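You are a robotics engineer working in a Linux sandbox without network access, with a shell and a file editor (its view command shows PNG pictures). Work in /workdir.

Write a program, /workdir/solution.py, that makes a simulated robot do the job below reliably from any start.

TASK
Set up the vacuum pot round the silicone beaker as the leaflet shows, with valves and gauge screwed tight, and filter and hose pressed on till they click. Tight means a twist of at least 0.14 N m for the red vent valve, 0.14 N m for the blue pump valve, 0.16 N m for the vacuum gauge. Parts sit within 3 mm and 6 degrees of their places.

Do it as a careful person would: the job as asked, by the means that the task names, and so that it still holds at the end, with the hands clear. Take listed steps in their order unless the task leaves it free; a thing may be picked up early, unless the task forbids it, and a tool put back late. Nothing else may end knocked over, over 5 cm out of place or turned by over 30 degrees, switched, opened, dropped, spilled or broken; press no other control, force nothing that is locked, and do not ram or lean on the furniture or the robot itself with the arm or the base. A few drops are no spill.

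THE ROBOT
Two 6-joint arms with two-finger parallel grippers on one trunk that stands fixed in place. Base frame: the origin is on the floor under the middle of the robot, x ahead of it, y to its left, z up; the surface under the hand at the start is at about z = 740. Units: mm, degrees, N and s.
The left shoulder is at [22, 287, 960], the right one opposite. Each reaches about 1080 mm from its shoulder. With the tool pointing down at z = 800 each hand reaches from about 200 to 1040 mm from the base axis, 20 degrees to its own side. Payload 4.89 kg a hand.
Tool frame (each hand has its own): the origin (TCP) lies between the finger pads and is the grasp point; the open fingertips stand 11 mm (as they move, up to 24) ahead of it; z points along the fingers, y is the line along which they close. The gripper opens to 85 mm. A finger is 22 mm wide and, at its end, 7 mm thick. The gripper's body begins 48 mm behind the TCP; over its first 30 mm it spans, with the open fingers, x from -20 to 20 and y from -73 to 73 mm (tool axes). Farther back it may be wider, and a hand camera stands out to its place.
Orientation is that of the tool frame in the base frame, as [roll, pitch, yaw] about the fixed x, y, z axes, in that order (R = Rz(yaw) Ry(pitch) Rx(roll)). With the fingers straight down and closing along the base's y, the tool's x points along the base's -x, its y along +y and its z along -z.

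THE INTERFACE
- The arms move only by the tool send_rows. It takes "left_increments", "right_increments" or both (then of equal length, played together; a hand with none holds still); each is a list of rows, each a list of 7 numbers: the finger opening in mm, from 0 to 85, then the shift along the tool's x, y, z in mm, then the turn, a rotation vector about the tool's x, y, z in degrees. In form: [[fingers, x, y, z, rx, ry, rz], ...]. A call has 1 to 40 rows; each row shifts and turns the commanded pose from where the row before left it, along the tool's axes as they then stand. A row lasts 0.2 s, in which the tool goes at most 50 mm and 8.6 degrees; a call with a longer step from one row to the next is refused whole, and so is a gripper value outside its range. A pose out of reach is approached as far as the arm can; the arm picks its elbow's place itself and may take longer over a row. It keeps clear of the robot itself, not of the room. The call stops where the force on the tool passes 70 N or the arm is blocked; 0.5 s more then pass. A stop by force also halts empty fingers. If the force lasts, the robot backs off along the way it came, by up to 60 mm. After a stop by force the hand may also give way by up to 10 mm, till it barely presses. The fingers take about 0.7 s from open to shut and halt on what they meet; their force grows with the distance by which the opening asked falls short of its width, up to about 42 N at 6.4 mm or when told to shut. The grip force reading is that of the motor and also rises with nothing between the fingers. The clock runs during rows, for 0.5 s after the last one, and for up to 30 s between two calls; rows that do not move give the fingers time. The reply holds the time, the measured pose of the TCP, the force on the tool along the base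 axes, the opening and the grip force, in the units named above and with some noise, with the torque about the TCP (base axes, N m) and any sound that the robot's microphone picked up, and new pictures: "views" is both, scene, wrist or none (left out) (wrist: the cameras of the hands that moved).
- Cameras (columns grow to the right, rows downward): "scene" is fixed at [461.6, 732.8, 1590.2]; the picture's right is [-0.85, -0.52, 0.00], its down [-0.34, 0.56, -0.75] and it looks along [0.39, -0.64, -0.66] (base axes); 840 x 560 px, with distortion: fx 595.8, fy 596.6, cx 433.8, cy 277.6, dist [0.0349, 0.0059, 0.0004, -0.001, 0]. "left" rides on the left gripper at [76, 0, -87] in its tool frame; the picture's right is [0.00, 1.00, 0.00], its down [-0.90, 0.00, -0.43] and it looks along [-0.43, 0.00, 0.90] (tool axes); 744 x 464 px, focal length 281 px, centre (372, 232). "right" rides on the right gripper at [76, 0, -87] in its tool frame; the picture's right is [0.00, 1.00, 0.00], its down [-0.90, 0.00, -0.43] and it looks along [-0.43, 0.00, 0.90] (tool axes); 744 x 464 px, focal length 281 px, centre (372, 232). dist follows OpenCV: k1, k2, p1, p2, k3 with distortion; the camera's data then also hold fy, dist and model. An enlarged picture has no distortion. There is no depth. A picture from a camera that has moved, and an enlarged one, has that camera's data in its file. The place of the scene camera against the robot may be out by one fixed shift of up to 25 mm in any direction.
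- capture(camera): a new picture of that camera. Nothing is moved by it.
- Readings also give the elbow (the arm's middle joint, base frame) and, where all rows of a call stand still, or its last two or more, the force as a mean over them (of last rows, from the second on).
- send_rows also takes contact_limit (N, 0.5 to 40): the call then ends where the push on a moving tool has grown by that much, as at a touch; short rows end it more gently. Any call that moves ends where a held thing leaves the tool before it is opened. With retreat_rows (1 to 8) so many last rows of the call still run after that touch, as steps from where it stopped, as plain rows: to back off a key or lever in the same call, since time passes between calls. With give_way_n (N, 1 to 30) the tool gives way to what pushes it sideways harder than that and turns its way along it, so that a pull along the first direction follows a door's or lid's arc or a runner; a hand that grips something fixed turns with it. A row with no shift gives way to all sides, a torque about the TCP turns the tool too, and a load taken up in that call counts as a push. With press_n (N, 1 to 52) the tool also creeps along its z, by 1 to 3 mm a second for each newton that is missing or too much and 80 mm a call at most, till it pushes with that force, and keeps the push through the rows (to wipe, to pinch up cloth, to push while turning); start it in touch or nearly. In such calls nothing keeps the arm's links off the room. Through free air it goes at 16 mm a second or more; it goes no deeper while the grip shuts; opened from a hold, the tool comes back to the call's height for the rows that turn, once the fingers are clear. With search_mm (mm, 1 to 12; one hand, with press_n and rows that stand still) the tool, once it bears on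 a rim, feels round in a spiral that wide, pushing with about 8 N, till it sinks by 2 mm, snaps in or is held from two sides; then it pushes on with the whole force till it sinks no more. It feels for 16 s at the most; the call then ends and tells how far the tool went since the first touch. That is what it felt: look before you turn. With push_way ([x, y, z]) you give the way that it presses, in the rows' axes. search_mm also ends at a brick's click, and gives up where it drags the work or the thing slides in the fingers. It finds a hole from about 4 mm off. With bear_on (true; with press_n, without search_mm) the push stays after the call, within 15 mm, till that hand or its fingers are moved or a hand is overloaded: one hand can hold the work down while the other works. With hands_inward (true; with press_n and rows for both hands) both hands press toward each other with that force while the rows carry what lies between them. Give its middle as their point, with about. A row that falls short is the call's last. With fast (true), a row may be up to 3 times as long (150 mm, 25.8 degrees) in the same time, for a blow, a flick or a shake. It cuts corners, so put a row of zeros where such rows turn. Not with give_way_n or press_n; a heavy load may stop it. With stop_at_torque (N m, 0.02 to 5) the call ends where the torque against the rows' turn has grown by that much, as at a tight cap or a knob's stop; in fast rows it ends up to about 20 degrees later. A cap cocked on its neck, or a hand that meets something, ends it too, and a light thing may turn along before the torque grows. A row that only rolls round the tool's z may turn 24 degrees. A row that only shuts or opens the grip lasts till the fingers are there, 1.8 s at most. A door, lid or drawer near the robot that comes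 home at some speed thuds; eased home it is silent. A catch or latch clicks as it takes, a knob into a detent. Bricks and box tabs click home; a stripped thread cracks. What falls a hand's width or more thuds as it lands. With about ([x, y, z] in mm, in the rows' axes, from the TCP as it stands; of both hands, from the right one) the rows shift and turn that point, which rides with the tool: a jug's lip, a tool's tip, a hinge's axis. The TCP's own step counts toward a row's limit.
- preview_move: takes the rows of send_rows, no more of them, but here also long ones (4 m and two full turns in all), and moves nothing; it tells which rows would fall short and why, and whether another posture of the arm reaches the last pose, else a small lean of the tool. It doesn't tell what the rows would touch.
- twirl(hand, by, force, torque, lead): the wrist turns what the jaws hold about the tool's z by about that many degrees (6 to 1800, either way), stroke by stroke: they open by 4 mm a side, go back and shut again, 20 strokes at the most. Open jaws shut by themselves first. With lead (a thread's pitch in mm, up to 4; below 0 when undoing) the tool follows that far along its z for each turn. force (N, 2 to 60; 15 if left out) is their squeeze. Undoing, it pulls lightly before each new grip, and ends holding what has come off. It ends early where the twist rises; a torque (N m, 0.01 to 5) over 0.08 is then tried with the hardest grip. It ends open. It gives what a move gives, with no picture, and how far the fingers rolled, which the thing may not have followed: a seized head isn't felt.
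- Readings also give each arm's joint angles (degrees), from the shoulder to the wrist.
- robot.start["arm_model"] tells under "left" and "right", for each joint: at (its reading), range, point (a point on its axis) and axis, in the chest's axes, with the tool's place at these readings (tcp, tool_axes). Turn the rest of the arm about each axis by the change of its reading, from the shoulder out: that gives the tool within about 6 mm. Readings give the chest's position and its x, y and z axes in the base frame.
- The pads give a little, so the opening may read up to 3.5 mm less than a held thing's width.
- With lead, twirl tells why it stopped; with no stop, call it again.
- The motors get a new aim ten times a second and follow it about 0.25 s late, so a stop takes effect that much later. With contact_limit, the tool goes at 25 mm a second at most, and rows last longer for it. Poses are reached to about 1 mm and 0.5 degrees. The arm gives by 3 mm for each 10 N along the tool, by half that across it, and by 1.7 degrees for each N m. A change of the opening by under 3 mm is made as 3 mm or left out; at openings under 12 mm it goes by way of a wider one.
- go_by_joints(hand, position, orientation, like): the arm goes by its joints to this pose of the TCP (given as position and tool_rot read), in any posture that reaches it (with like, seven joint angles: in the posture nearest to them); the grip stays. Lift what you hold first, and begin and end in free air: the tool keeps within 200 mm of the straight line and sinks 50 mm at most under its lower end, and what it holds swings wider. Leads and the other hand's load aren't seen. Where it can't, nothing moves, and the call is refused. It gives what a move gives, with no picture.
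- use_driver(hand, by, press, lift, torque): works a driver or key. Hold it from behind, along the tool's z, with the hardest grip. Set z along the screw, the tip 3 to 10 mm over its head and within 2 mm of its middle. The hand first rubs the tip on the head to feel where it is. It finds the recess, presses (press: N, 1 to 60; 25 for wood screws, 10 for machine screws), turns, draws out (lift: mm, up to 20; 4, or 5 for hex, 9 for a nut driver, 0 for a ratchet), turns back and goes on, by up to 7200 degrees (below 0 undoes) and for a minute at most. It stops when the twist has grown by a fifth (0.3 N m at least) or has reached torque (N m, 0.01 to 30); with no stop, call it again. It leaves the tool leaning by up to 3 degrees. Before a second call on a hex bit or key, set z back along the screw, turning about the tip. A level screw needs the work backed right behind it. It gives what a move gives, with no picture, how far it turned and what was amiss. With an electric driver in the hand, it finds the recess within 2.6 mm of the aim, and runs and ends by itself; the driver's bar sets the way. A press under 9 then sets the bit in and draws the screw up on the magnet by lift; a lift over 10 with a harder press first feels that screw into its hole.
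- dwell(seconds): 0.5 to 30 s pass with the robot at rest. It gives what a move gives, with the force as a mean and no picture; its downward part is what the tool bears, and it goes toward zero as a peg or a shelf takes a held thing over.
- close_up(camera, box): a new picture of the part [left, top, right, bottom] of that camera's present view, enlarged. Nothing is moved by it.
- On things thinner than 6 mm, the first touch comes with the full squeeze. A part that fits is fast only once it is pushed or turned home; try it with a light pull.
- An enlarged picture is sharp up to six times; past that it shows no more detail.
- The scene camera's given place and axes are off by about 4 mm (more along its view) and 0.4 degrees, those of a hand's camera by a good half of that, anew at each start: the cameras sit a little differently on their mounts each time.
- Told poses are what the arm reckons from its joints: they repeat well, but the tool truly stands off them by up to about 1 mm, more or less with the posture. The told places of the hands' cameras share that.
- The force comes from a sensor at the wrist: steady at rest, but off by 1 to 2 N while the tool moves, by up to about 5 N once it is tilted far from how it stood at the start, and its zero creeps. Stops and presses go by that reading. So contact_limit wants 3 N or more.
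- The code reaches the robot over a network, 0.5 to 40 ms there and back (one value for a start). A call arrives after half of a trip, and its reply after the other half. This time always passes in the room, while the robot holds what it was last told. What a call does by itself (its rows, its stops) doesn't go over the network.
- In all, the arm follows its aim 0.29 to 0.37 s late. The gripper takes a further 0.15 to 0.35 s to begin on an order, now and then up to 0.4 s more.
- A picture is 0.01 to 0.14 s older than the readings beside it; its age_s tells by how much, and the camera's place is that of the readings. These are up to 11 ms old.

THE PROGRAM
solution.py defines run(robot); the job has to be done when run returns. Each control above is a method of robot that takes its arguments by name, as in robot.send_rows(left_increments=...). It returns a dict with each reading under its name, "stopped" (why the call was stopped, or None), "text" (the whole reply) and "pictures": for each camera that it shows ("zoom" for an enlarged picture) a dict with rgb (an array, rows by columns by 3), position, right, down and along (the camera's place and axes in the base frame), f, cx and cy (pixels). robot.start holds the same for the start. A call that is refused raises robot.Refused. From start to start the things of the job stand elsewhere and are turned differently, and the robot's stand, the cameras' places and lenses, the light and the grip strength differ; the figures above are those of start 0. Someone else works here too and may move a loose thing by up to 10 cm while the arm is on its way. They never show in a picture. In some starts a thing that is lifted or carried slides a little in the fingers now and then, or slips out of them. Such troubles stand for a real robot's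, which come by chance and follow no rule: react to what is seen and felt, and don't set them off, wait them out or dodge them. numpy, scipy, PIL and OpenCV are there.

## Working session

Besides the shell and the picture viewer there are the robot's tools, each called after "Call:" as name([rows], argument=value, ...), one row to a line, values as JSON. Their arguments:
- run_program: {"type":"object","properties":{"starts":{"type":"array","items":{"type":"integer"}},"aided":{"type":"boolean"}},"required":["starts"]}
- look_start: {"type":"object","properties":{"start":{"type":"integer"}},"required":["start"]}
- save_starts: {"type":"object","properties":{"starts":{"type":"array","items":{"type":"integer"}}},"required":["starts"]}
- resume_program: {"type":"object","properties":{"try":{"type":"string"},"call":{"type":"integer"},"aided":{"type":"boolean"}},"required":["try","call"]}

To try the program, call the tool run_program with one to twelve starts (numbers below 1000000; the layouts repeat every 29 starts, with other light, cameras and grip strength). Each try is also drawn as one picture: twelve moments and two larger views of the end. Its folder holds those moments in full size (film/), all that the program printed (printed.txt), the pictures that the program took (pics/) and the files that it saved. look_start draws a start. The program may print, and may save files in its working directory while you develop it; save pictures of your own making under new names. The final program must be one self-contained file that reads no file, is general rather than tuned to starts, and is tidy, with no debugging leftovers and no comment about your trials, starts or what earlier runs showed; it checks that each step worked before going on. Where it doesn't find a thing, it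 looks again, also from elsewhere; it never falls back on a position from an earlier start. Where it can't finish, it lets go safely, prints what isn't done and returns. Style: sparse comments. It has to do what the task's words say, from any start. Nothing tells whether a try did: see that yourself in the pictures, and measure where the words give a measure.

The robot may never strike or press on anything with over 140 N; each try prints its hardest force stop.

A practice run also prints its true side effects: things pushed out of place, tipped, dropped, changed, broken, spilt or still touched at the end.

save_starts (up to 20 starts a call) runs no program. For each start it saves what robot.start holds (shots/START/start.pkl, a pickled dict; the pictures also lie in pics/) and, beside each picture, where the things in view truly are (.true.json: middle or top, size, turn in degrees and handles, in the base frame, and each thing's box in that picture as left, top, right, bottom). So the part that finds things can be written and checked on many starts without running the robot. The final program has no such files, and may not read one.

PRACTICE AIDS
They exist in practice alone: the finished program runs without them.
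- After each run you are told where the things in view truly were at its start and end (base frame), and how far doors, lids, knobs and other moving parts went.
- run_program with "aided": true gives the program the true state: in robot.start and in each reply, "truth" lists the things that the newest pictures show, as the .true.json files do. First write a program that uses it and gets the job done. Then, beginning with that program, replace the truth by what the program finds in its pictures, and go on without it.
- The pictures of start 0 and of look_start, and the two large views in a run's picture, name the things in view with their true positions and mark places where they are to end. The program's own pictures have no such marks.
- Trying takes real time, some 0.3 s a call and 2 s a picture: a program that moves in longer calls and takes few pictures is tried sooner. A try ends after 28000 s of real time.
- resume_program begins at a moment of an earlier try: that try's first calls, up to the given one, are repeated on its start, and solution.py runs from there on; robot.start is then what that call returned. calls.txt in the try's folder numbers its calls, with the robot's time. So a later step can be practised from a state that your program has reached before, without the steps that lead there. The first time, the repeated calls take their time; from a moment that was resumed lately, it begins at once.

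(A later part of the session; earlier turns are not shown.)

```bash
cd /workdir; cat src/d_vision.py src/e_search.py
```

```text
# ---------------------------------------------------------------- pictures

CAMERA_PLACE = np.array([76.0, 0, -87])
PAD_HALF, PAD_CORNER, PAD_THICK, PAD_LENGTH = 10.45, 3.5, 7.25, 37.5


def ramp(value, low, high):
    return np.clip((value - low) / (high - low), 0, 1)


def chroma(rgb):
    log = np.log(rgb + 4)
    return log[..., [0, 2]] - log[..., [1]]


def wood_chroma(rgb):
    """The commonest of the picture's warmer colours."""
    colours = chroma(rgb[::8, ::8]).reshape(-1, 2)
    alike = np.linalg.norm((colours[:, None] - colours) / [0.04, 0.07], axis=2) < 1
    counts = alike.sum(1) * (colours[:, 1] < np.quantile(colours[:, 1], 0.6))
    return np.median(colours[alike[counts.argmax()]], 0)


def painted(paint, rgb, tint):
    """From 0 to 1, how well colours match a paint; tint is the table's chroma in this camera."""
    u, v = np.moveaxis(chroma(rgb) - tint, -1, 0)
    if paint == "red":
        return ramp(u + 0.25 * v, 0.25, 0.5)
    if paint == "redder":
        return u / 0.08
    if paint == "blue":
        return ramp(v - u, 0.6, 1.0)
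    if paint == "deep blue":
        return ramp(v - u, 1.2, 1.6)
    if paint == "brass":
        return ramp(-v, 0.25, 0.6) * ramp(u, -0.25, -0.1)
    if paint == "bronze":
        return ramp(u - v, 0.12, 0.3) * ramp(-u, -0.5, -0.35)
    if paint == "brown":
        return ramp(u, 0.06, 0.1)
    if paint == "pale":
        return ramp(v - u, 0.35, 0.6)
    return ramp(-np.hypot(u / 0.11, v / 0.2), -1.2, -0.8)


def frustum_blocks(solid, eye, points):
    """Which lines of sight from eye to points pass through the solid (all in its part's frame)."""
    span = length(solid.b - solid.a)
    axis, start, way = (solid.b - solid.a) / span, eye - solid.a, points - eye
    s0, ds = start @ axis, way @ axis + 1e-9
    ends = np.sort([(0.2 - s0) / ds, (span - 0.2 - s0) / ds], 0).clip(0, 1)
    off, drift = start - s0 * axis, way - np.outer(ds, axis)
    nearest = (-(drift @ off) / ((drift ** 2).sum(1) + 1e-9)).clip(*ends)
    t = np.array([ends[0], ends[1], nearest])
    radius = np.linalg.norm(off + t[..., None] * drift, axis=-1)
    outer = solid.ra + (solid.rb - solid.ra) * (s0 + t * ds) / span
    bore = solid.bore + outer - solid.rb if solid.bore else -1
    return (ends[1] > ends[0]) & (radius < outer - 0.4).any(0) & (radius > bore + 0.4).any(0)


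class View:
    """A hand camera's picture, with the hand as it stood."""

    def __init__(self, picture, tool, opening, mount_error, tint):
        self.rgb = np.asarray(picture["rgb"], np.float32)
        self.tool, self.opening, self.tint, self.blurred = tool, opening, tint, {}
        correction = tool @ mount_error @ np.linalg.inv(tool)
        self.eye = apply(correction, np.asarray(picture["position"], float))
        self.axes = np.array([picture["right"], picture["down"], picture["along"]]) @ correction[:3, :3].T
        self.focal, self.centre = picture["f"], np.array([picture["cx"], picture["cy"]]) - 0.5
        self.size = np.array(self.rgb.shape[1::-1])

    def depth(self, points):
        return np.maximum((points - self.eye) @ self.axes[2], 1.0)

    def project(self, points):
        return self.centre + self.focal * ((points - self.eye) @ self.axes[:2].T) / self.depth(points)[..., None]

    def colours(self, pixels, blur=0.5):
        level = round(np.log(blur) / np.log(1.4))
        if level not in self.blurred:
            self.blurred[level] = cv2.GaussianBlur(self.rgb, (0, 0), 1.4 ** level)
        u, v = np.moveaxis(np.float32(pixels).clip(-10, 1e4), -1, 0)
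        return cv2.remap(self.blurred[level], u, v, cv2.INTER_LINEAR, borderMode=cv2.BORDER_REPLICATE)

    def hand_mask(self):
        mask = np.zeros(self.rgb.shape[:2], np.uint8)
        for box, side in product(corners(hand_boxes(self.opening)[:5] + [[-1] * 3, [1] * 3]), (1, -1)):
            pixels = self.project(apply(self.tool, box * [1, side, 1])).clip(-2e4, 2e4)
            cv2.fillConvexPoly(mask, cv2.convexHull(np.int32(pixels)), 1)
        return mask

    def sees(self, points, things=(), hand=True):
        """Which points lie in the picture, hidden neither by the hand nor by the (solids, pose) things."""
        pixels = self.project(points)
        seen = (pixels > 2).all(1) & (pixels < self.size - 3).all(1)
        if hand:
            to_tool = np.linalg.inv(self.tool)
            eye = apply(to_tool, self.eye)
            way = apply(to_tool, points) - eye + 1e-9
            for (low, high), side in product(hand_boxes(self.opening)[:5], (1, -1)):
                t = np.sort([(corner * [1, side, 1] - eye) / way for corner in (low - 0.7, high + 0.7)], 0)
                seen &= t[0].max(1).clip(0) > t[1].min(1).clip(None, 1)
        for solids, T in things:
            inverse = np.linalg.inv(T)
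            eye, local = apply(inverse, self.eye), apply(inverse, points)
            for solid in solids:
                if solid.opaque:
                    seen &= ~frustum_blocks(solid, eye, local)
        return seen


def hull_edge(view, points, spacing):
    """Points along the outline of a convex body, and their outward normals in the picture."""
    pixels = view.project(points)
    order = cv2.convexHull(np.float32(pixels), returnPoints=False)[:, 0]
    order = np.r_[order, order[0]]
    sides = np.diff(pixels[order], axis=0)
    run = np.r_[0, np.cumsum(np.linalg.norm(sides, axis=1))]
    count = int(np.clip(run[-1] * view.depth(points).mean() / view.focal / spacing, 12, 160))
    at = (np.arange(count) + 0.5) * run[-1] / count
    k = np.searchsorted(run, at) - 1
    t = ((at - run[k]) / (run[k + 1] - run[k]))[:, None]
    return points[order[k]] * (1 - t) + points[order[k + 1]] * t, unit(sides[k])[:, ::-1] * [1, -1]


def outline(view, solids, T, others=(), hand=True):
    """The visible edges of a part: points, outward normals and the paint within."""
    edges = []
    for solid in solids:
        spacing = 1.0 + solid.rb / 40
        edges.append((*hull_edge(view, apply(T, solid.hull_points()), spacing), solid.paint))
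        if solid.bore and solid.rim:
            for radius in (solid.bore, solid.rb):
                edges.append((*hull_edge(view, apply(T, solid.circle(solid.b, radius, 128)), spacing), ""))
    points, normals = (np.vstack([edge[k] for edge in edges]) for k in (0, 1))
    paints = np.concatenate([[edge[2]] * len(edge[0]) for edge in edges])
    seen = view.sees(points, [(solids, T), *others], hand)
    return points[seen], normals[seen], paints[seen]


def edge_strengths(view, points, normals, paints, step):
    """How much each point looks like its edge, at 41 offsets of step mm along its normal."""
    scale = step * view.focal / view.depth(points)
    offsets = np.arange(-22, 23)[:, None] * (scale[:, None] * normals)[:, None]
    strip = view.colours(view.project(points)[:, None] + offsets, max(0.5, 0.5 * np.median(scale)))
    inner, outer = (strip[:, :-4] + strip[:, 1:-3]) / 2, (strip[:, 3:-1] + strip[:, 4:]) / 2
    contrast = np.linalg.norm(inner - outer, axis=2) / (np.linalg.norm(inner + outer, axis=2) / 2 + 30)
    strength = contrast / (contrast + 0.15)
    for paint in set(paints) - {""}:
        rows = paints == paint
        change = painted(paint, strip[rows, :-4], view.tint) - painted(paint, strip[rows, 4:], view.tint)
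        strength[rows] *= 0.2 + 1.3 * change.clip(0, 1)
    return strength


@dataclass
class Fit:
    pose: np.ndarray
    score: float = 0.0


def best(fits):
    return max(fits, key=lambda fit: fit.score, default=Fit(np.eye(4)))


def fit_edges(views, edges_of, T, pivot, spread, frame=np.eye(3)):
    """Moves a part onto the pictures' edges; spread: its freedom along and about the frame's axes."""
    spread = np.asarray(spread, float)
    total, rng = np.zeros(6), np.random.default_rng(0)
    pixel = min(float(view.depth(pivot)) / view.focal for view in views)

    def moved():
        return shifted(about(pivot, frame @ (total * spread)[3:]) @ T, frame @ (total * spread)[:3])

    for stage in range(5):
        centre, slopes, edges = pivot + frame @ (total * spread)[:3], [], []
        for view in views:
            points, normals, paints = edges_of(view, moved())
            if len(points):
                moves = [0 * points + axis for axis in frame.T] + [np.radians(np.cross(axis, points - centre)) for axis in frame.T]
                across = [((view.project(points + 0.1 * move) - view.project(points)) * normals).sum(1) for move in moves]
                slopes.append(10 * np.transpose(across) * spread * view.depth(points)[:, None] / view.focal)
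                edges.append((view, points, normals, paints))
        if sum(map(len, slopes)) < 25:
            return Fit(T)
        slope, finest = np.vstack(slopes), max(0.1, 0.4 * pixel)
        widest = max(finest, 0.11 * abs(slope).max())
        step = (widest, np.sqrt(widest * finest), finest, finest, max(0.3, 0.6 * pixel))[stage]
        strength = np.vstack([edge_strengths(*edge, step) for edge in edges])
        if stage == 4:
            return Fit(moved(), float(strength[:, 19:22].max(1).mean()) * min(1, len(strength) / 80))
        total += search_shift(strength, slope / step, total, rng) if stage < 2 else refine_shift(strength, slope / step, total, step)


def search_shift(strength, slope, total, rng):
    rows, change = np.arange(len(slope)), np.zeros(6)
    width = np.minimum(1.0, (10 if total.any() else 20) / (abs(slope).max(0) + 1e-9))
    for _ in range(6):
        trials = change + width * rng.standard_normal((400, 6))
        at = (trials @ slope.T + 20).clip(0, 39.999)
        low = at.astype(int)
        quality = (strength[rows, low] * (1 + low - at) + strength[rows, low + 1] * (at - low)).mean(1)
        elite = trials[np.argsort(0.01 * ((trials + total) ** 2).sum(1) - quality)[:12]]
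        change, width = elite[0], 0.5 * width + 0.25 * elite.std(0)
    return change


def refine_shift(strength, slope, total, step):
    rows, change = np.arange(len(slope)), np.zeros(6)
    for window in (4.0, 3.0, 2.0, 2.0):
        pull = np.exp(-0.5 * ((np.arange(41) - 20 - (slope @ change)[:, None]) / window) ** 2)
        peak = (strength * pull)[:, 1:-1].argmax(1) + 1
        for _ in range(2):
            peak = (peak + strength[rows[:, None], peak[:, None] + [-1, 0, 1]].argmax(1) - 1).clip(1, 39)
        before, top, after = (strength[rows, peak + k] for k in (-1, 0, 1))
        found = peak - 20 + ((after - before) / (4 * top - 2 * before - 2 * after).clip(1e-6)).clip(-1, 1)
        weight = (top * step / 0.6) ** 2 / (1 + ((found - slope @ change) / window) ** 2) ** 2
        change = np.linalg.solve((slope.T * weight) @ slope + np.eye(6), (slope.T * weight) @ found - total)
    return change


def fit_solids(views, solids, T, spread, frame=np.eye(3), others=(), pivot=None):
    pivot = apply(T, np.mean([solid.b for solid in solids], 0)) if pivot is None else pivot
    return fit_edges(views, lambda view, at: outline(view, solids, at, others), T, pivot, spread, frame)


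def pad_edges(view, T):
    """The outline of both finger pads."""
    gap, tip = view.opening / 2, fingertip(view.opening)
    arc = PAD_CORNER * heading(np.linspace(0, 90, 8))[:, :2] + [PAD_HALF - PAD_CORNER, tip - PAD_CORNER]
    profile = np.vstack([arc, [[PAD_HALF, tip - PAD_LENGTH]]])
    edges = []
    for side in (1, -1):
        pad = np.array([[mirror * x, side * y, z] for x, z in profile for mirror in (1, -1) for y in (gap, gap + PAD_THICK)])
        points, normals = hull_edge(view, apply(T, pad), 0.5)
        x, _, z = apply(np.linalg.inv(T), points).T
        free = (z > tip - PAD_LENGTH + 0.1) | (x < 0.1 - PAD_HALF)
        edges.append((points[free], normals[free]))
    points, normals = (np.vstack([edge[k] for edge in edges]) for k in (0, 1))
    return points, normals, np.full(len(points), "")


class Camera:
    def __init__(self, arm):
        self.arm, self.mount_error, self.tint, self.calibrated = arm, np.eye(4), None, False
        self.first = arm.robot.start["pictures"][arm.name], arm.pose

    def look(self, points=None):
        """A new picture, enlarged on these points."""
        first = View(*self.first, 0, self.mount_error, None)
        corner, size = np.zeros(2), first.size
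        if points is not None:
            pixels = first.project(apply(first.tool @ np.linalg.inv(self.arm.pose), points)).clip(0, size)
            size = size * np.clip(((np.ptp(pixels, axis=0) + 16) / size).max(), 1 / 6, 1)
            corner = ((pixels.min(0) + pixels.max(0) - size) / 2).clip(0, first.size - size)
        reply = self.arm.robot.close_up(camera=self.arm.name, box=[int(v) for v in (*corner, *(corner + size))])
        return View(reply["pictures"]["zoom"], self.arm.pose, self.arm.width, self.mount_error, self.tint)

    def calibrate(self):
        """Takes the table's tint and the camera's place on the hand; the open hand has to look down on the table."""
        self.tint = wood_chroma(self.look().rgb[20:300, 210:530])
        pads = corners(hand_boxes(self.arm.width)[0] + [[-3] * 3, [3] * 3])
        view = self.look(apply(self.arm.pose, np.vstack([pads, pads * [1, -1, 1]])))
        fit = best(fit_edges([view], pad_edges, shifted(view.tool, start), view.eye + start, [5, 5, 5, 0.3, 0.3, 0.3])
                   for start in 2.5 * np.array(list(product((-1, 1), repeat=3))))
        if fit.score > 0.45:
            self.mount_error, self.calibrated = np.linalg.inv(fit.pose) @ view.tool, True


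# ---------------------------------------------------------------- finding things

CELL = 2.0
GRID = np.stack(np.meshgrid(np.arange(430, 1170, CELL), np.arange(-400, 620, CELL), 0.0, indexing="ij"), -1)[:, :, 0]
CLEAR, SURE, LIKELY = 0.55, 0.45, 0.33
MARKS = {"gasket": "red", "red valve": "red", "blue valve": "blue", "filter": "red", "coupler": "blue"}


def disc(radius):
    return cv2.getStructuringElement(cv2.MORPH_ELLIPSE, (2 * round(radius / CELL) + 1,) * 2)


def distances_from(point):
    return np.linalg.norm(GRID[..., :2] - point[:2], axis=2)


def points_of(cells, height):
    return GRID[::2, ::2][cells[::2, ::2]] + height * Z


def mean_within(values, radius):
    return cv2.filter2D(np.float32(values), -1, np.float32(disc(radius) / disc(radius).sum()))


def from_above(view, height, mask=None):
    """The picture laid on the level plane at that height, and where the mask leaves it free."""
    pixels = np.float32(view.project(GRID + height * Z)).clip(-10, 1e4)
    free = cv2.remap(1 - (view.hand_mask() if mask is None else mask), pixels[..., 0], pixels[..., 1], cv2.INTER_NEAREST)
    scale = CELL * view.focal / max(view.eye[2] - height, 50)
    return view.colours(pixels, max(0.5, 0.4 * scale)), cv2.erode(free, disc(4)) > 0


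def top_view(view, height, things):
    """Where the level at that height shows, past hand and things, and where it is bare wood."""
    mask = view.hand_mask()
    for solids, T in things:
        for solid in solids:
            cv2.fillConvexPoly(mask, cv2.convexHull(np.int32(view.project(apply(T, solid.hull_points())).clip(-2e4, 2e4))), 1)
    rgb, seen = from_above(view, height, mask)
    wood, light = seen & (painted("wood", rgb, view.tint) > 0.5), rgb.sum(2)
    wood &= mean_within(np.where(wood, painted("brown", rgb, view.tint), seen), 6) < 0.5
    return seen, wood & (light > 0.2 * np.median(light[wood]) if wood.any() else False)


def edge_field(rgb, seen):
    """Edges as complex numbers of size up to 1, at twice the angle of their normal from the first axis."""
    log = np.log(rgb + 15)
    doubled = ((cv2.Sobel(log, -1, 0, 1) + 1j * cv2.Sobel(log, -1, 1, 0)) ** 2).sum(2)
    return doubled * seen / (abs(doubled) + 0.25)


def ring_map(view, radius, height):
    """How well a level circle round each cell follows the picture's edges."""
    rgb, seen = from_above(view, height)
    doubled = edge_field(rgb, seen)
    steps = np.arange(-round(radius / CELL) - 4, round(radius / CELL) + 5)
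    offset = steps[:, None] + 1j * steps
    band = np.exp(-0.5 * (abs(offset) - radius / CELL) ** 2)
    band /= band.sum()
    kernel = band * np.exp(2j * np.angle(offset))

    def spread(values, weights):
        return cv2.filter2D(np.float32(values), -1, np.float32(weights), borderType=cv2.BORDER_CONSTANT)

    return (spread(doubled.real, kernel.real) + spread(doubled.imag, kernel.imag)) / spread(seen, band).clip(0.7)


def paint_map(view, paint, height):
    rgb, seen = from_above(view, height)
    return painted(paint, rgb, view.tint) * seen


def peaks(values, height, least, count, apart=20):
    values, found = values.copy(), []
    while len(found) < count and values.max() > least:
        point = GRID[np.unravel_index(values.argmax(), values.shape)]
        values[distances_from(point) < apart] = 0
        found.append(point + height * Z)
    return found


def patches(view, paint, radius, height, allowed):
    paint = paint_map(view, paint, height)
    return peaks((mean_within(paint, 0.85 * radius) - mean_within(paint, 2.2 * radius)) * allowed, height, 0.35, 14)


def guesses_of(view, name, level, allowed):
    """Groups of poses, one for each place where the part may rest on that level."""
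    if name in LYING:
        yield from lying_guesses(view, name, level, allowed)
    yield from standing_guesses(view, name, level, allowed)


def lying_guesses(view, name, level, allowed):
    body = next(solid for solid in SHAPES[name] if solid.paint == MARKS[name])
    for point in patches(view, body.paint, body.rb, level + radius_of(name), allowed):
        yield [laid(name, turn(towards * Z) @ turn(90 * Y) @ turn(roll * Z), point - radius_of(name) * Z, (body.a + body.b)[2] / 2)
               for towards in range(0, 360, 15) for roll in ((90, -90) if name == "coupler" else (0,))]


def standing_guesses(view, name, level, allowed):
    widest = max(SHAPES[name], key=lambda solid: solid.rb)
    values = ring_map(view, (widest.rb + (widest.bore or widest.rb)) / 2, level + widest.b[2]) * allowed
    if name in MARKS:
        values *= cv2.dilate(mean_within(paint_map(view, MARKS[name], level + widest.b[2]), 4), disc(min(widest.rb + 16, 100)))
    if name == "beaker":
        values *= ramp(mean_within(paint_map(view, "pale", level + widest.b[2]), 22), 0.15, 0.5)
    yaws = {"pot": range(0, 180, 4), "lid": range(0, 360, 4), "coupler": range(0, 360, 20)}.get(name, [0])
    for point in peaks(values, level + widest.b[2], 0.25 if name in LYING else 0.4, 4):
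        yield [upright(point - widest.b[2] * Z, yaw) for yaw in yaws]


def new_edges(view, things):
    """The picture's edge field as two channels, without the hand's edges and those of the things."""
    mask = view.hand_mask()
    for solids, T in things:
        for u, v in view.project(outline(view, solids, T)[0]):
            cv2.circle(mask, (round(u), round(v)), 1, 1, -1)
    field = edge_field(cv2.GaussianBlur(view.rgb, (0, 0), 0.6), 1 - mask)
    return cv2.GaussianBlur(np.float32(np.dstack([field.real, field.imag])), (0, 0), 1.2)


def shares(view, points):
    """Weights by which edges that crowd together in the picture count once."""
    places = view.project(points) * view.depth(points)[:, None] / view.focal
    return 1 / np.exp(-((places[:, None] - places) ** 2).sum(2) / 18).sum(1)


def edge_match(view, field, solids, T, shifts):
    """How well the outline follows the edge field, for each shift from T."""
    points, normals, _ = outline(view, solids, T, hand=False)
    if not len(points):
        return np.zeros(len(shifts))
    run = np.cumsum(shares(view, points))
    chosen = np.searchsorted(run, run[-1] * np.arange(0.5, 48) / 48)
    x, y, z = np.float32(view.axes @ shifts.T)[..., None] + np.float32(view.axes @ (points[chosen] - view.eye).T)[:, None]
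    u, v = (float(view.focal) * each / z + float(centre) for each, centre in zip((x, y), view.centre))
    return np.tensordot(cv2.remap(field, u, v, cv2.INTER_LINEAR), np.float32(heading(2 * azimuth(normals[chosen, ::-1]))[:, :2]))


def tumbled_guesses(views, name, spots, things):
    """Poses at any tilt with the lowest point as high as one of the spots; those that follow the edges best come first."""
    fields, found = [new_edges(view, things) for view in views], []
    solids, centre = [solid for solid in SHAPES[name] if not solid.a[:2].any()], spots.mean(0)
    step, most = (7, 78) if radius_of(name) > 80 else (12, 100 if name == "beaker" else 181)
    for tilt in range(0, most, step):
        for towards in np.linspace(0, 360, 1 + int(360 * np.sin(np.radians(tilt)) / step), endpoint=False):
            T = laid(name, turn(tilt * heading(towards + 90)), centre, height_of(name) / 2)
            match = sum(edge_match(view, field, solids, T, spots - centre) for view, field in zip(views, fields))
            for _ in range(4):
                spot = spots[match.argmax()]
                found.append(Fit(shifted(T, spot - centre), match.max()))
                match[np.linalg.norm(spots - spot, axis=1) < 30] = -np.inf
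    return [fit.pose for fit in sorted(found, key=lambda fit: -fit.score)]


def fit_resting(views, name, T, others=(), shift=4.0, rise=0.5):
    """Fits a part with the freedom that its way of resting leaves it."""
    if tumbled(name, T):
        return fit_freely(views, name, T, others, shift)
    if stands(T):
        spread, frame = [shift, shift, rise, 0, 0, {"pot": 3, "lid": 3, "coupler": 10}.get(name, 0)], np.eye(3)
    else:
        spread, frame = [shift, shift, rise, 12 * (name == "coupler"), 1, 8], turn(azimuth(T[:3, 2]) * Z)
    return fit_solids(views, SHAPES[name], T, spread, frame, others, middle_of(name, T))


def fit_freely(views, name, T, others, shift=4.0):
    swing = np.degrees(shift / radius_of(name))
    spread = [shift, shift, shift, swing, swing, swing * (name == "lid")]
    return fit_solids(views, SHAPES[name], T, spread, T[:3, :3], others, middle_of(name, T))


def fit_tumbled(views, name, T, others):
    """Fits for a part at any tilt and standing; standing is favoured if it does about as well."""
    if name == "lid":
        T = max(T @ upright(0 * Z, np.arange(0, 360, 4)), key=lambda at: sum(rough_score(view, name, at) for view in views))
    fit = fit_freely(views, name, fit_freely(views, name, T, others).pose, others, shift=2)
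    top = apply(fit.pose, height_of(name) * Z)
    level = fit_resting(views, name, upright(top - height_of(name) * Z, azimuth(fit.pose[:3, 0])), others, rise=2)
    return [Fit(at, even_score(views, name, at, others) + 0.01 * stands(at)) for at in (fit.pose, level.pose)]


def even_score(views, name, T, others):
    total, weight = 0.0, 0.0
    for view in views:
        points, normals, paints = outline(view, SHAPES[name], T, others)
        if len(points):
            strengths = edge_strengths(view, points, normals, paints, max(0.3, 0.6 * view.depth(T[:3, 3]) / view.focal))
            total, weight = total + shares(view, points) @ strengths[:, 19:22].max(1), weight + shares(view, points).sum()
    return total / max(weight, 30)


def rough_score(view, name, T):
    points, normals, paints = outline(view, SHAPES[name], T)
    return edge_strengths(view, points, normals, paints, 1.2)[:, 19:22].max(1).mean() if len(points) > 30 else 0


def best_guess(view, name, guesses, others=()):
    def fitted(T):
        fit = fit_resting([view], name, T, others)
        shown = view.sees(spheres_of(name, fit.pose)[:, :3], others if name in LYING else ()).mean()
        return Fit(fit.pose, fit.score * min(1, shown / (0.7 if radius_of(name) > 80 else 1)))

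    return best(map(fitted, sorted(guesses, key=lambda T: rough_score(view, name, T))[-3:]))


def clearest_barb(view, poses, expected):
    """The one of the coupler's poses at which its barb shows best; the hose doesn't pass for it."""
    def evidence(T):
        points, normals, paints = outline(view, [BARB], T, [(COUPLER_BODY, T)])
        if not len(points):
            return 0.0
        inside = view.project(points) - 1.5 * normals * view.focal / view.depth(points)[:, None]
        hose = painted("deep blue", view.colours(inside[None])[0], view.tint)
        return (edge_strengths(view, points, normals, paints, 0.4)[:, 18:23].max(1) * (1 - hose) - 0.4).sum()

    return max(poses, key=lambda T: evidence(T) + 1.5 * T[:3, 0] @ expected[:3, 0])


def table_height(camera, view):
    """From the size in which the gasket shows; None if it doesn't."""
    found = [(ring_map(view, 96, height) + ring_map(view, 80, height), height) for height in range(780, 1000, 12)]
    values, height = max(found, key=lambda each: each[0].max())
    for point in peaks(values, height - 9, 0.5, 1):
        fit = fit_resting([camera.look(points_round("gasket", upright(point), 15))], "gasket", upright(point), rise=15)
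        if fit.score > LIKELY:
            return fit.pose[2, 3]
    return None


def large_and_small(busy):
    """Splits a map of what isn't bare table into its large and its small things."""
    busy = cv2.morphologyEx(np.uint8(busy), cv2.MORPH_OPEN, disc(2))
    large, medium = (cv2.morphologyEx(cv2.morphologyEx(busy, cv2.MORPH_CLOSE, disc(gaps)), cv2.MORPH_OPEN, disc(size))
                     for gaps, size in ((6, 36), (14, 26)))
    large |= medium & cv2.dilate(large, disc(80))
    return large, busy > cv2.dilate(large, disc(8))


def walls_round(large, table, behind):
    """Spheres along the outlines of the large things that lie behind a given x."""
    tall = [NO_SPHERES]
    for setback, heights in ((24, (20, 60, 110)), (60, (160, 205, 250))):
        inner = cv2.erode(large, disc(setback))
        for contour in cv2.findContours(inner, cv2.RETR_LIST, cv2.CHAIN_APPROX_NONE)[0]:
            points = GRID[contour[::12, 0, 1], contour[::12, 0, 0]]
            tall += [[[x, y, table + height, 26]] for x, y, _ in points if x > behind for height in heights]
    return np.vstack(tall)
```

```bash
cd /workdir; cat src/f_scene.py src/g_plan.py
```

```text
# ---------------------------------------------------------------- what is known of the table

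class Scene:
    def __init__(self):
        self.table = None
        self.poses, self.scores = {}, {}
        self.built, self.first_places, self.last_places = [], {}, {}
        self.stack_lost, self.doubt = False, None
        self.busy, self.blue, self.large = np.zeros((3, *GRID.shape[:2]), bool)
        self.tall, self.low, self.hose = NO_SPHERES, None, None

    def things(self, without=(), least=0.0):
        return [(SHAPES[name], T) for name, T in self.poses.items() if name not in without and self.scores[name] >= least]

    def spheres(self, without=()):
        found = [self.tall] + [spheres_of(name, T) for name, T in self.poses.items() if name not in without]
        if "coupler" in self.built and "coupler" not in without:
            found.append(np.c_[apply(self.poses["coupler"], HOSE_END[:, :3]), HOSE_END[:, 3]])
        return np.vstack(found)

    def loose(self):
        return [name for name in self.poses if name not in (*self.built, "pot")]

    def sure_of(self, name):
        return self.scores.get(name, 0) >= SURE

    def seat(self, name):
        support, place = SEATS[name]
        return apply(self.poses[support], place)

    def levels(self, name):
        """The heights at which the part may rest: the table's and, once it has been moved, the lid's and its seat's."""
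        yield self.table
        if name in self.last_places and name in SEATS and SEATS[name][0] in ("pot", *self.built):
            if "lid" in self.built:
                yield self.poses["lid"][2, 3] + SHAPES["lid"][0].b[2]
            yield self.seat(name)[2]

    def note(self, name, fit):
        """Takes a part's new pose; what is built on it goes along."""
        for rider in self.built:
            if SEATS[rider][0] == name:
                self.note(rider, Fit(fit.pose @ np.linalg.inv(self.poses[name]) @ self.poses[rider], self.scores[rider]))
        self.poses[name], self.scores[name] = fit.pose, fit.score

    def forget(self, name):
        self.last_places[name] = self.poses.pop(name)[:2, 3]
        del self.scores[name]

    def search(self, camera, view, name, level, others):
        """The best fit among the places in the view where the part may rest, each looked at closely."""
        allowed, filled = np.ones(GRID.shape[:2], bool), []
        if level == self.table:
            for solids, T in others:
                filled.append(([replace(solid, bore=solid.bore * (solid.bore > 75 > solid.b[2]), opaque=True) for solid in solids], T))
                if min(radius_of(name), max(solid.rb for solid in solids)) > 80:
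                    allowed &= distances_from(T[:3, 3]) > 100
        elif level in self.levels(name):
            allowed &= distances_from(self.poses["pot"][:3, 3]) < radius_of("pot")
        if level == self.table and radius_of(name) < 50:
            seen, wood = top_view(view, level, [])
            allowed &= (mean_within(wood, 50) > 0.3 * mean_within(seen, 50)) & (self.large == 0)
        found = best([])
        for guesses in guesses_of(view, name, level, allowed):
            centre = np.mean([middle_of(name, T) for T in guesses], 0)
            if radius_of(name) > 80 or view.sees(np.array([[*centre[:2], level + 9]]), filled, hand=False)[0]:
                around = np.vstack([points_round(name, T, 8) for T in guesses])
                fit = best_guess(camera.look(around), name, guesses, others)
                if level == self.table or radius_of(name) > 80 or self.has_room(name, fit.pose):
                    found = best([found, fit])
                if found.score >= CLEAR:
                    break
        return found

    def has_room(self, name, T):
        spheres = self.spheres([name])
        return (np.linalg.norm(spheres[:, :3] - middle_of(name, T), axis=1) - spheres[:, 3]).min() > 1.5

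    def find(self, camera, view, names):
        """Searches the view for those of the parts that haven't shown clearly yet."""
        for name in names:
            if self.scores.get(name, 0) < CLEAR:
                fit = best([])
                for level in self.levels(name):
                    if fit.score < CLEAR:
                        fit = best([fit, self.search(camera, view, name, level, self.things([name], 0.4))])
                if fit.score > max(LIKELY, self.scores.get(name, 0)):
                    self.note(name, fit)

    def resting_places(self, views, name, place, reach):
        """Fits for a part that has fallen near the place and may lean on something, the best first."""
        others, (_, *upper) = self.things([name]), self.levels(name)
        heights = np.arange(self.table + 8 if radius_of(name) > 80 else min(upper), max(upper) + 9, 8) if upper else []
        spots = np.vstack([points_of((distances_from(place) < reach) & (self.large == 0), self.table),
                           *(points_of(distances_from(self.poses["pot"][:3, 3]) < 110, height) for height in heights)])
        guesses = tumbled_guesses(views, name, spots[::1 + len(spots) // 32000], others)
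        standing = KDTree(np.vstack([spheres_of(each, self.poses[each])[:, :3] for each in ("pot", *self.built)]))
        possible = (T for T in guesses if (standing.query(spheres_of(name, T)[:, :3])[0] < 5).mean() < 0.03)
        return self.fit_fallen(views, name, islice(possible, 16))

    def fit_fallen(self, views, name, guesses):
        fits = [fit for T in guesses for fit in fit_tumbled(views, name, T, self.things([name]))]
        above = [fit for fit in fits if fit.pose[2, 3] - foot_height(name, fit.pose[:3, :3]) > self.table - 6]
        return sorted(above, key=lambda fit: -fit.score)

    def note_clutter(self, views, reach=np.inf):
        """Maps what lies on the table besides the parts, each place from the nearest view."""
        nearest = np.full(GRID.shape[:2], reach)
        for view in views:
            seen, wood = top_view(view, self.table, self.things())
            distance = np.where(seen, distances_from(view.eye), np.inf)
            self.busy = np.where(distance < nearest, ~wood, self.busy)
            self.blue = np.where(distance < nearest, paint_map(view, "blue", self.table) > 0.5, self.blue)
            nearest = np.minimum(distance, nearest)
        for name, T in self.poses.items():
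            self.busy &= distances_from(middle_of(name, T)) > radius_of(name)
        self.large, low = large_and_small(self.busy)
        self.tall = walls_round(self.large, self.table, self.poses["pot"][0, 3])
        wide = cv2.morphologyEx(np.uint8(low), cv2.MORPH_OPEN, disc(10)) > 0
        self.low = np.vstack([points_of(low, self.table + 8), points_of(wide, self.table + 19)])
        self.hose = points_of(low & self.blue, self.table + 8)

    def note_hose_by_coupler(self, view):
        """Maps more finely where the hose passes the coupler."""
        T = self.poses["coupler"]
        points = GRID[distances_from(middle_of("coupler", T)) < 30] + (self.table + 8) * Z
        wider = [replace(solid, a=solid.a - 2 * Z, ra=solid.ra + 2, rb=solid.rb + 2) for solid in COUPLER_BODY]
        hose = painted("deep blue", view.colours(view.project(points)[None])[0], view.tint) > 0.5
        beyond = np.linalg.norm((self.low - middle_of("coupler", T))[:, :2], axis=1) > 30
        self.low = np.vstack([self.low[beyond], points[hose & view.sees(points, [(wider, T)])]])

    def hose_root(self):
        """About where the hose leaves the pump."""
        points = np.vstack([self.hose, self.poses["pot"][:3, 3] + 250 * X])
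        return points[points[:, 0] > points[:, 0].max() - 20].mean(0)

    def winding(self, T):
        """How far the barb of a coupler at T is turned from the way to the pump; the hose tells the sense of a half turn."""
        direct, offsets = azimuth(self.hose_root() - T[:3, 3]), self.hose - T[:3, 3]
        angle, near = wrap(azimuth(T[:3, 0]) - direct), offsets[np.linalg.norm(offsets, axis=1) < 130]
        if abs(angle) > 140 and angle * (near @ heading(direct + 90)).sum() < 0:
            return angle - np.copysign(360, angle)
        return angle

    def measure_table(self, views):
        """Sets the table's height by how the large parts show from several places."""
        fits = [fit_resting(views, name, self.poses[name], self.things([name]), rise=4)
                for name in ("pot", "gasket", "lid", "beaker") if name in self.poses]
        self.raise_table(np.median([fit.pose[2, 3] for fit in fits]) - self.table)

    def raise_table(self, rise):
        self.table += rise
        for name, T in self.poses.items():
            if not self.built or name not in ("pot", *self.built):
                self.poses[name] = shifted(T, rise * Z)


# ---------------------------------------------------------------- planning

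STANDOFF, SHORT_STANDOFF, LONG_STANDOFF, LIFT = 50.0, 30.0, 110.0, 30.0
SWING = 8
HOSE_REACH = 460.0


@dataclass
class Hold:
    """Where along a part's axis the pads go, how low their tips reach, and the part's width there."""
    at: float
    floor: float
    width: float
    opening: float
    squeeze: float = 0.0


VALVE_STANDING, VALVE_LYING = Hold(27, 17, 26.8, 42), Hold(26, 2.5, 26.8, 42)
STANDING_HOLDS = {
    "beaker": Hold(70, 52, 55, 72, 50), "gasket": Hold(11, 4, 18, 36), "lid": Hold(27, 18.5, 31.4, 50),
    "red valve": VALVE_STANDING, "blue valve": VALVE_STANDING, "gauge": Hold(29, 21, 46.6, 62),
    "filter": Hold(12, 4, 18.7, 34), "coupler": Hold(20, 8, 18.7, 34)}
LYING_HOLDS = {
    "beaker": Hold(64, 12, 54, 72, 49), "red valve": VALVE_LYING, "blue valve": VALVE_LYING, "gauge": Hold(29, 5, 46.6, 62),
    "filter": Hold(13, 2.5, 18.7, 32), "coupler": Hold(10.3, 2.5, 18.7, 32)}
# How far along its axis a lying part may be taken from the best place, where room is short.
SLIDES = {"beaker": (12, -20, -40), "red valve": (-9, 9), "blue valve": (-9, 9), "filter": (8, 15), "coupler": (-4, -7)}


@dataclass
class Grasp:
    tool: np.ndarray
    hold: Hold
    cost: float


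@dataclass
class Plan:
    cost: float
    arm: Arm = None
    grasp: Grasp = None
    goal: np.ndarray = None
    final: bool = True
    second: "Plan" = None  # for the other hand, which takes the part over at the goal


def pinch(R, point, floor, width):
    """The tool's pose with the pads' middle through point and their lowest corner at the height floor."""
    depth = (point[2] - floor - 11 * abs(R[2, 0])) / -R[2, 2]
    return pose(R, point + (depth - fingertip(width)) * R[:, 2])


def grasps_of(name, T):
    return grasps_along(name, T) if stands(T) or name not in TILTS else grasps_across(name, T)


def grasps_along(name, T):
    """Grasps that come from the part's top."""
    hold, directions = STANDING_HOLDS[name], range(0, 360, 180 if name == "coupler" else 15)
    for towards, lean, offset in product(directions, (0, 15, 30), (88, -88) if name == "gasket" else (0,)):
        point = hold.at * Z + offset * heading(towards + 90)
        tool = T @ pinch(leaning(towards, lean), point, hold.floor, hold.width)
        yield Grasp(tool, hold, lean / 25)
        if name == "beaker":  # for one that stands against the pot's wall
            yield Grasp(shifted(tool, 6 * (Z + T[:3, :3] @ heading(towards))), replace(hold, opening=hold.width + 9), lean / 25 + 2)


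def grasps_across(name, T):
    """Grasps from above for a part that lies or leans."""
    across, size, spheres = LYING_HOLDS[name], height_of(name), spheres_of(name, T)
    foot, axis, ground = T[:3, 3], T[:3, 2], T[2, 3] - foot_height(name, T[:3, :3])
    lengthways, rolls = Hold(size / 2, across.floor, size, size + 16), (0, -10, 10, -20, 20, -30, 30)[:3 if name in LYING else 7]
    for side, lean, high in product((0, 180, 90, -90), (0, 15, 30, 45), (True, False)):
        hold, towards = lengthways if side % 180 else across, azimuth(axis) + side
        if (lean or high) and (hold is across or name in LYING):
            point = foot + hold.at * axis - 18 * (1 / np.cos(np.radians(lean)) - 1) * heading(towards) * (name in LYING)
            tool = pinch(leaning(towards, lean, high), point, max(ground + hold.floor, point[2] - 16), hold.width)
            cost = (hold is lengthways) + (45 - lean) / 90
            yield Grasp(tool, hold, cost)
            if "valve" in name:  # with the fingertips above the hose
                yield Grasp(shifted(tool, 6.5 * Z), hold, cost + 1.5)
            for slide, roll in product((0, *SLIDES.get(name, ())) if hold is across else (0,), rolls):
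                slid = about(foot, roll * axis) @ shifted(tool, slide * axis + abs(roll) / 4 * (name in LYING) * Z)
                taper = 0.08 * slide * (name == "beaker")
                if (box_distance(apply(np.linalg.inv(slid), spheres[:, :3]), *hand_boxes(hold.width)[3]) - spheres[:, 3]).min() > 4:
                    narrow = Hold(hold.at + slide, hold.floor, hold.width + taper, hold.width + 7, hold.squeeze + taper)
                    yield Grasp(slid, narrow, cost + 1.5 + abs(slide) / 6 + abs(roll) / 20)


def second_grasps(giver, opening, highest=24):
    """Grasps on the top of a coupler that the giver holds by its foot, all in the coupler's frame."""
    hold = STANDING_HOLDS["coupler"]
    for towards, lean in product((0, 180), (0, 12, -12, 24, -24)):
        for floor in np.arange(17, highest - abs(lean) / 8, 1.5):
            tool = pinch(leaning(towards, lean), 29 * Z, floor, hold.width)
            if all(hands_gap((giver, hold.width), (backed(tool, back), hold.opening)) > 0.5
                   and hands_gap((backed(giver, back), opening), (tool, hold.width)) > 0.5 for back in (0, 15, 40)):
                yield Grasp(tool, hold, (floor - 17) / 3 + abs(lean) / 16 + towards / 200)
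                break


class Planner:
    def __init__(self, scene, arms):
        self.scene, self.arms = scene, arms
        self.failed, self.tried = [], []

    def other(self, arm):
        return self.arms[1 - self.arms.index(arm)]

    def room(self, arm, without=()):
        other = self.other(arm)
        return Room(self.scene.table, np.vstack([self.scene.spheres(without), other.spheres(other.parking)]))

    def effort(self, arm, tools, room, opening, lift, standoff=STANDOFF):
        """The cost of working at each of these poses; inf where the arm can't."""
        needed = tools, backed(tools, standoff / 2), backed(tools, standoff), shifted(tools, lift * Z)
        cost = sum(map(arm.strain, needed)) / 4
        for T in needed:
            left = np.isfinite(cost)
            if left.any():
                gap = arm.clearance(T[left], room, opening, tips_to_table=20)
                cost[left] += np.where(gap > 1.0, 2 / gap.clip(1.0, 25), np.inf)
        return cost

    def clutter_cost(self, grasp):
        """How much hose or other low things lie under the fingers or between them."""
        local = apply(np.linalg.inv(grasp.tool), self.scene.low)
        local = local[np.linalg.norm(local, axis=1) < 150]
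        gaps = np.minimum(hand_distance(local, grasp.hold.opening), hand_distance(local, grasp.hold.width))
        return min(15.0, 0.7 * ramp(-gaps, -4, 2).sum())

    def picks(self, name, T):
        """Ways to take the part from this pose, the best first."""
        grasps, found = list(grasps_of(name, T)), []
        for arm in self.arms:
            room = self.room(arm, [name])
            for opening in {grasp.hold.opening for grasp in grasps}:
                group = [grasp for grasp in grasps if grasp.hold.opening == opening]
                tools = np.array([grasp.tool for grasp in group])
                for grasp, tool, cost in zip(group, tools, self.effort(arm, tools, room, opening, 0 if tumbled(name, T) else 70)):
                    if np.isfinite(cost) and arm.clearance(tool[None], room, grasp.hold.width, tips_to_table=20)[0] > 0:
                        tried = sum(length((tool - other)[:3] * [40, 40, 40, 1]) < 25 for other in self.failed)
                        found.append(Plan(cost + grasp.cost + 3 * tried + self.clutter_cost(grasp), arm, grasp))
        return sorted(found, key=lambda plan: plan.cost)

    def goal_for(self, arm, name, start, T, opening, goals, costs, bound=np.inf):
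        """The best of the goals for a part that is at T when the tool is at start."""
        tools = goals @ np.linalg.inv(T) @ start
        costs = costs + np.linalg.norm(turn_vector(tools[:, :3, :3] @ start[:3, :3].T), axis=1) / 360
        camera_height = tools[:, 2, :3] @ CAMERA_PLACE
        left = np.flatnonzero((costs < bound) & (tools[:, 2, 2] < 0.1) & (camera_height > -5))
        if not len(left):
            return np.inf, None
        room = self.room(arm, [name])
        costs = costs[left] + self.effort(arm, tools[left], room, opening, hover_of(name))
        for cost, i in sorted(zip(costs, left)):
            if cost < bound and (name != "coupler" or self.leads_hose(arm, start, T, shifted(goals[i], hover_of(name) * Z))):
                return cost, goals[i]
        return np.inf, None

    def leads_hose(self, arm, start, T, goal):
        """Whether the coupler can go from T to the goal without a loop in the hose."""
        swing, in_hand = wrap(azimuth(goal[:3, 0]) - azimuth(T[:3, 0])), np.linalg.inv(start) @ T
        start, end, room = shifted(start, LIFT * Z), goal @ np.linalg.inv(in_hand), self.room(arm, ["coupler"])
        rolls = arm.solve(between(start, end, 15, 5))[0][:, 5]
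        if abs(swing) > 170 or abs(self.scene.winding(T) + swing) > 125 or abs(np.diff(rolls)).max(initial=0) > 90:
            return False
        return arm.route(start, end, self.hose_detours(arm, start, end)[:12], room, 20, spheres_of("coupler", in_hand), False) is not None

    def hose_detours(self, arm, start, goal):
        """Stops for the coupler that don't pull on the hose and that draw it out from under the pot's handle."""
        scene, rising = self.scene, goal[2, 3] >= start[2, 3]
        turns = between(*((start, goal) if rising else (goal, start)), 15, 5)[:, :3, :3]
        low, high = sorted((start[:3, 3], goal[:3, 3]), key=lambda point: point[2])
        root, pot = scene.hose_root(), scene.poses["pot"][:3, 3]
        bottom, top = np.maximum([low[2], high[2]], scene.table + 60)
        places = np.vstack([low] + [low + distance * heading(np.arange(0, 360, 30)) for distance in (60, 120, 180, 240)])
        places[:, 2] = top
        ways = np.linalg.norm(places[:, None] - [low, high, root], axis=2)
        costs = (ways[:, 0] + ways[:, 1]) / 150 + (ways[:, 2] - max(length(low - root), length(high - root), HOSE_REACH)).clip(0) / 10
        beside = scene.hose[np.linalg.norm((scene.hose - pot)[:, :2], axis=1) < 130] - pot
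        if len(beside) and bottom < scene.table + 100:
            costs += 2 * ramp((pot - places) @ heading(azimuth(beside.mean(0))), -190, -100)
        found = []
        for first, last, height in [*product((0, 0.5), (0.5, 1), [bottom]), (0, 0, top), (0.5, 0.5, top), (1, 1, top)]:
            shares = np.int32(np.linspace(first, last, 5) * (len(turns) - 1))
            climbs = pose(turns[shares], places[:, None] - np.linspace(top - height, 0, 5)[:, None] * Z)
            strains = arm.strain(climbs.reshape(-1, 4, 4)).reshape(-1, 5).mean(1)
            found += zip(costs + strains + 0.3 * (height == top), climbs[:, [0, -1] if rising else [-1, 0]])
        direct = [[]] if length((high - low)[:2]) < 60 or bottom > scene.table + 100 else []
        return direct + [list(stops) for cost, stops in sorted(found, key=lambda way: way[0]) if np.isfinite(cost)]

    def move(self, name, T, picks, goals, costs, bound=np.inf):
        """The best way to bring the part from T to one of the goals."""
        chosen = Plan(bound)
        for pick in picks:
            cost, goal = self.goal_for(pick.arm, name, pick.grasp.tool, T, pick.grasp.hold.opening, goals, costs + pick.cost, chosen.cost)
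            if cost < chosen.cost:
                chosen = replace(pick, cost=cost, goal=goal)
        return chosen

    def meetings(self, T):
        """Poses in the air beside the pot for a coupler that lies at T, and what speaks against each."""
        scene, hinge = self.scene, heading(azimuth(T[:3, 2]) + 90)
        lid, root = scene.poses["lid"][:3, 3], scene.hose_root()
        far, way, up, yaw, rise = np.array(list(product((190, 260), range(0, 360, 24), (40, 110), range(-160, 161, 20), range(0, 91, 18)))).T
        points = lid + far[:, None] * heading(way) + up[:, None] * Z
        winding = abs(scene.winding(T) + yaw + wrap(azimuth(root - T[:3, 3]) - azimuth(root - points)))
        pull = (np.linalg.norm(points - root, axis=1) + 0.9 * winding - HOSE_REACH - 40).clip(0)
        costs = winding / 120 + abs(yaw) / 240 + pull / 20 + (np.linalg.norm(points - T[:3, 3], axis=1) + far) / 600
        poses = pose(turn(np.outer(yaw, Z)) @ turn(-np.outer(rise, hinge)) @ T[:3, :3], points)
        fine = (winding < 125) & ((points - lid) @ unit((scene.seat("coupler") - lid) * [1, 1, 0]) > 0)  # on the blue valve's side
        return poses[fine], costs[fine]

    def can_meet(self, arm, tool, other_tool):
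        """Whether the arm can come to the tool's pose while the other one stands at its own."""
        room = self.room(arm, ["coupler"])
        room.spheres = np.vstack([room.spheres, self.other(arm).spheres(other_tool)[:-4]])
        return arm.clearance(np.array([tool, backed(tool, LONG_STANDOFF)]), room, 40).min() > 15

    def hand_over(self, T, picks, bound):
        """The best way to lift the lying coupler with one hand and to put it on with the other."""
        (meetings, costs), (seats, seat_costs) = self.meetings(T), self.seats("coupler")
        ways, chosen = [], Plan(bound)
        for pick in islice((pick for pick in picks if pick.grasp.tool[:3, 2] @ T[:3, 2] > -0.3 and pick.grasp.hold.width < 25), 16):
            giver, taker, first = pick.arm, self.other(pick.arm), np.linalg.inv(T) @ pick.grasp.tool
            for grasp in second_grasps(first, pick.grasp.hold.opening):
                total = costs + 2 + pick.cost + grasp.cost + (pick.grasp.tool[2, 0] < -0.1)
                onward = (seat_costs + taker.strain(shifted(seats @ grasp.tool, hover_of("coupler") * Z))).min()
                for arm, tools in ((giver, meetings @ first), (taker, meetings @ grasp.tool)):
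                    total += arm.strain(tools) + arm.strain(backed(tools, LONG_STANDOFF)) + 0.5 * arm.side * tools[:, 1, 2] + 0.5
                ways += [(total[i] + onward, total[i], pick, grasp, meetings[i]) for i in np.argsort(total)[:12]]
        for least, cost, pick, grasp, M in sorted(ways, key=lambda way: way[0])[:150]:
            giver, taker, tools = pick.arm, self.other(pick.arm), (M @ np.linalg.inv(T) @ pick.grasp.tool, M @ grasp.tool)
            if least > chosen.cost - 1:
                break
            if self.can_meet(giver, *tools) and self.can_meet(taker, *tools[::-1]) and self.leads_hose(giver, pick.grasp.tool, T, M):
                cost, seat = self.goal_for(taker, "coupler", tools[1], M, grasp.hold.opening, seats, seat_costs + cost, chosen.cost)
                if cost < chosen.cost:
                    chosen = replace(pick, cost=cost, goal=M, second=Plan(cost, taker, grasp, seat))
        return chosen

    def seats(self, name):
        """The poses in which the part may go on, and what speaks against each."""
        yaws = np.arange(0.0, 360, 15)
        costs = 0 * yaws
        if name == "lid":
            handles = azimuth(self.scene.poses["pot"][:3, 0]) + np.array([0, 180])
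            wanted = azimuth(self.scene.first_places.get("coupler", self.scene.hose_root()[:2]) - self.scene.seat(name)[:2])
            yaws = handles[np.argsort(abs(wrap(handles - wanted)))[:1]]
            costs = np.zeros(1)
        elif name == "coupler":
            yaws = yaws[abs(wrap(yaws - 90)) > 20] + azimuth(self.scene.poses["lid"][:3, 1])
            span = self.scene.hose_root() - self.scene.seat(name)
            astray = abs(wrap(yaws - azimuth(span)))
            costs = np.r_[0, 0.7 + astray[1:] / 90] + (length(span) + 0.9 * astray - HOSE_REACH - 40).clip(0) / 20
        return upright(self.scene.seat(name), yaws), costs

    def free_spots(self, name, T):
        """Bare places on the table among the things, each with room round it, for a part that is at T."""
        scene = self.scene
        spheres = scene.spheres([name])
        points = np.float32([at[:2, 3] for at in scene.poses.values()] + list(scene.first_places.values()))
        cells = np.zeros(GRID.shape[:2], np.uint8)
        cv2.fillConvexPoly(cells, cv2.convexHull(np.int32((points - GRID[0, 0, :2]) / CELL)[:, ::-1].copy()), 1)
        own = distances_from(scene.first_places[name]) < 10 if name in scene.first_places else False
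        free = 1 - cv2.morphologyEx(np.uint8(scene.busy), cv2.MORPH_OPEN, disc(2))
        for x, y, _, radius in spheres:
            cv2.circle(free, (round((y - GRID[0, 0, 1]) / CELL), round((x - GRID[0, 0, 0]) / CELL)), round(radius / CELL), 0, -1)
        spare = CELL * cv2.distanceTransform(free, cv2.DIST_L2, 5) * (cv2.erode(cells, disc(24)) | own)
        spare += 8 * own - max(radius_of(name), height_of(name) / 2)
        reach = np.min([distances_from(arm.base) for arm in self.arms], 0)
        away = distances_from(T[:3, 3])
        if name == "coupler":
            spare *= distances_from(scene.hose_root()) < HOSE_REACH
        values = 400 + spare.clip(0, 50) - 0.2 * (reach - 700).clip(0) - (0.3 if name == "coupler" else 0.1) * away
        return peaks(values * (spare > 8), scene.table, 0, 8, apart=80)

    @staticmethod
    def put_downs(name, T, spot):
        """Poses at a spot on the table for a part that rests as in T; one that has tumbled is raised or laid down."""
        tilt, hinge = angle_between(T[:3, 2], Z), heading(azimuth(T[:3, 2]) + 90)
        rises = [tilt - new for new in (0, *TILTS.get(name, ()))] if tumbled(name, T) else [0]
        return [laid(name, turn(yaw * Z) @ turn(-rise * hinge) @ T[:3, :3], spot, height_of(name) / 2)
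                for rise in rises for yaw in range(0, 360, 45)]

    def bring(self, name):
        """A plan that brings the part to its seat or, failing that, to a better place on the table."""
        T, seats, detour = self.scene.poses[name], self.seats(name), 20.0 if name == "coupler" else 4.0
        picks = self.picks(name, T)
        chosen = Plan(np.inf) if tumbled(name, T) else self.move(name, T, picks, *seats)
        if name == "coupler" and not stands(T) and chosen.cost > 5:
            chosen = min(chosen, self.hand_over(T, picks, chosen.cost), key=lambda plan: plan.cost)
        for spot in self.free_spots(name, T) if chosen.cost > detour + 2 else ():
            for goal in self.put_downs(name, T, spot):
                first = self.move(name, T, picks, goal[None], np.array([detour]), chosen.cost)
                if first.arm and distance_between(name, T, goal) > 25:
                    # The hose turns the coupler part of the way back.
                    back = 0.35 * (name == "coupler") * wrap(azimuth(T[:3, 0]) - azimuth(goal[:3, 0]))
                    left, bound = about(middle_of(name, goal), back * Z) @ goal, min(3 * detour, chosen.cost - first.cost)
                    onward = (3 * detour + angle_between(left[:3, 2], Z) / 20 if tumbled(name, left)
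                              else self.move(name, left, self.picks(name, left), *seats, bound).cost)
                    if first.cost + abs(back) / 40 + onward < chosen.cost - 0.01:
                        chosen = replace(first, cost=first.cost + abs(back) / 40 + onward, final=False)
            if chosen.cost < detour + 4:
                break
        if not chosen.arm:
            self.scene.doubt = T[:2, 3]
            raise Trouble(f"no way to take the {name}")
        return chosen

    def way_back(self, arm, name, T, origin, opening):
        """Where to put down the part that is held at T: where it came from or, failing that, on a free spot."""
        goals = np.array([origin] + [goal for spot in self.free_spots(name, origin) for goal in self.put_downs(name, origin, spot)])
        goal = self.goal_for(arm, name, arm.pose, T, opening, goals, 4.0 * (np.arange(len(goals)) > 0))[1]
        return origin if goal is None else goal

    def stroke(self, name, tool_at, opening, counts):
        """The arm and its best run of clear poses clockwise round the part, as from the part's foot."""
        runs, round_axis = [], upright(0 * Z, np.arange(0.0, -720, -SWING))
        for arm, lean in product(self.arms, (0, 12, 25)):
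            tools = round_axis @ tool_at(lean)
            cost = self.effort(arm, shifted(tools, self.scene.poses[name][:3, 3]), self.room(arm, [name]), opening, 10, SHORT_STANDOFF)
            cost += 0.3 * arm.parked + lean / 8 + self.tried.count((name, arm, lean))
            for count in counts:
                means = np.convolve(cost, np.ones(count), "valid") / count
                first = means.argmin()
                runs.append((means[first] + counts[0] / count, arm, lean, tools[first:first + count]))
        cost, arm, lean, tools = min(runs, key=lambda run: run[0])
        self.tried.append((name, arm, lean))
        if not np.isfinite(cost):
            raise Trouble(f"no way to get at the {name}")
        return arm, tools


def hover_of(name):
    return 125.0 if name == "beaker" else 70.0
```

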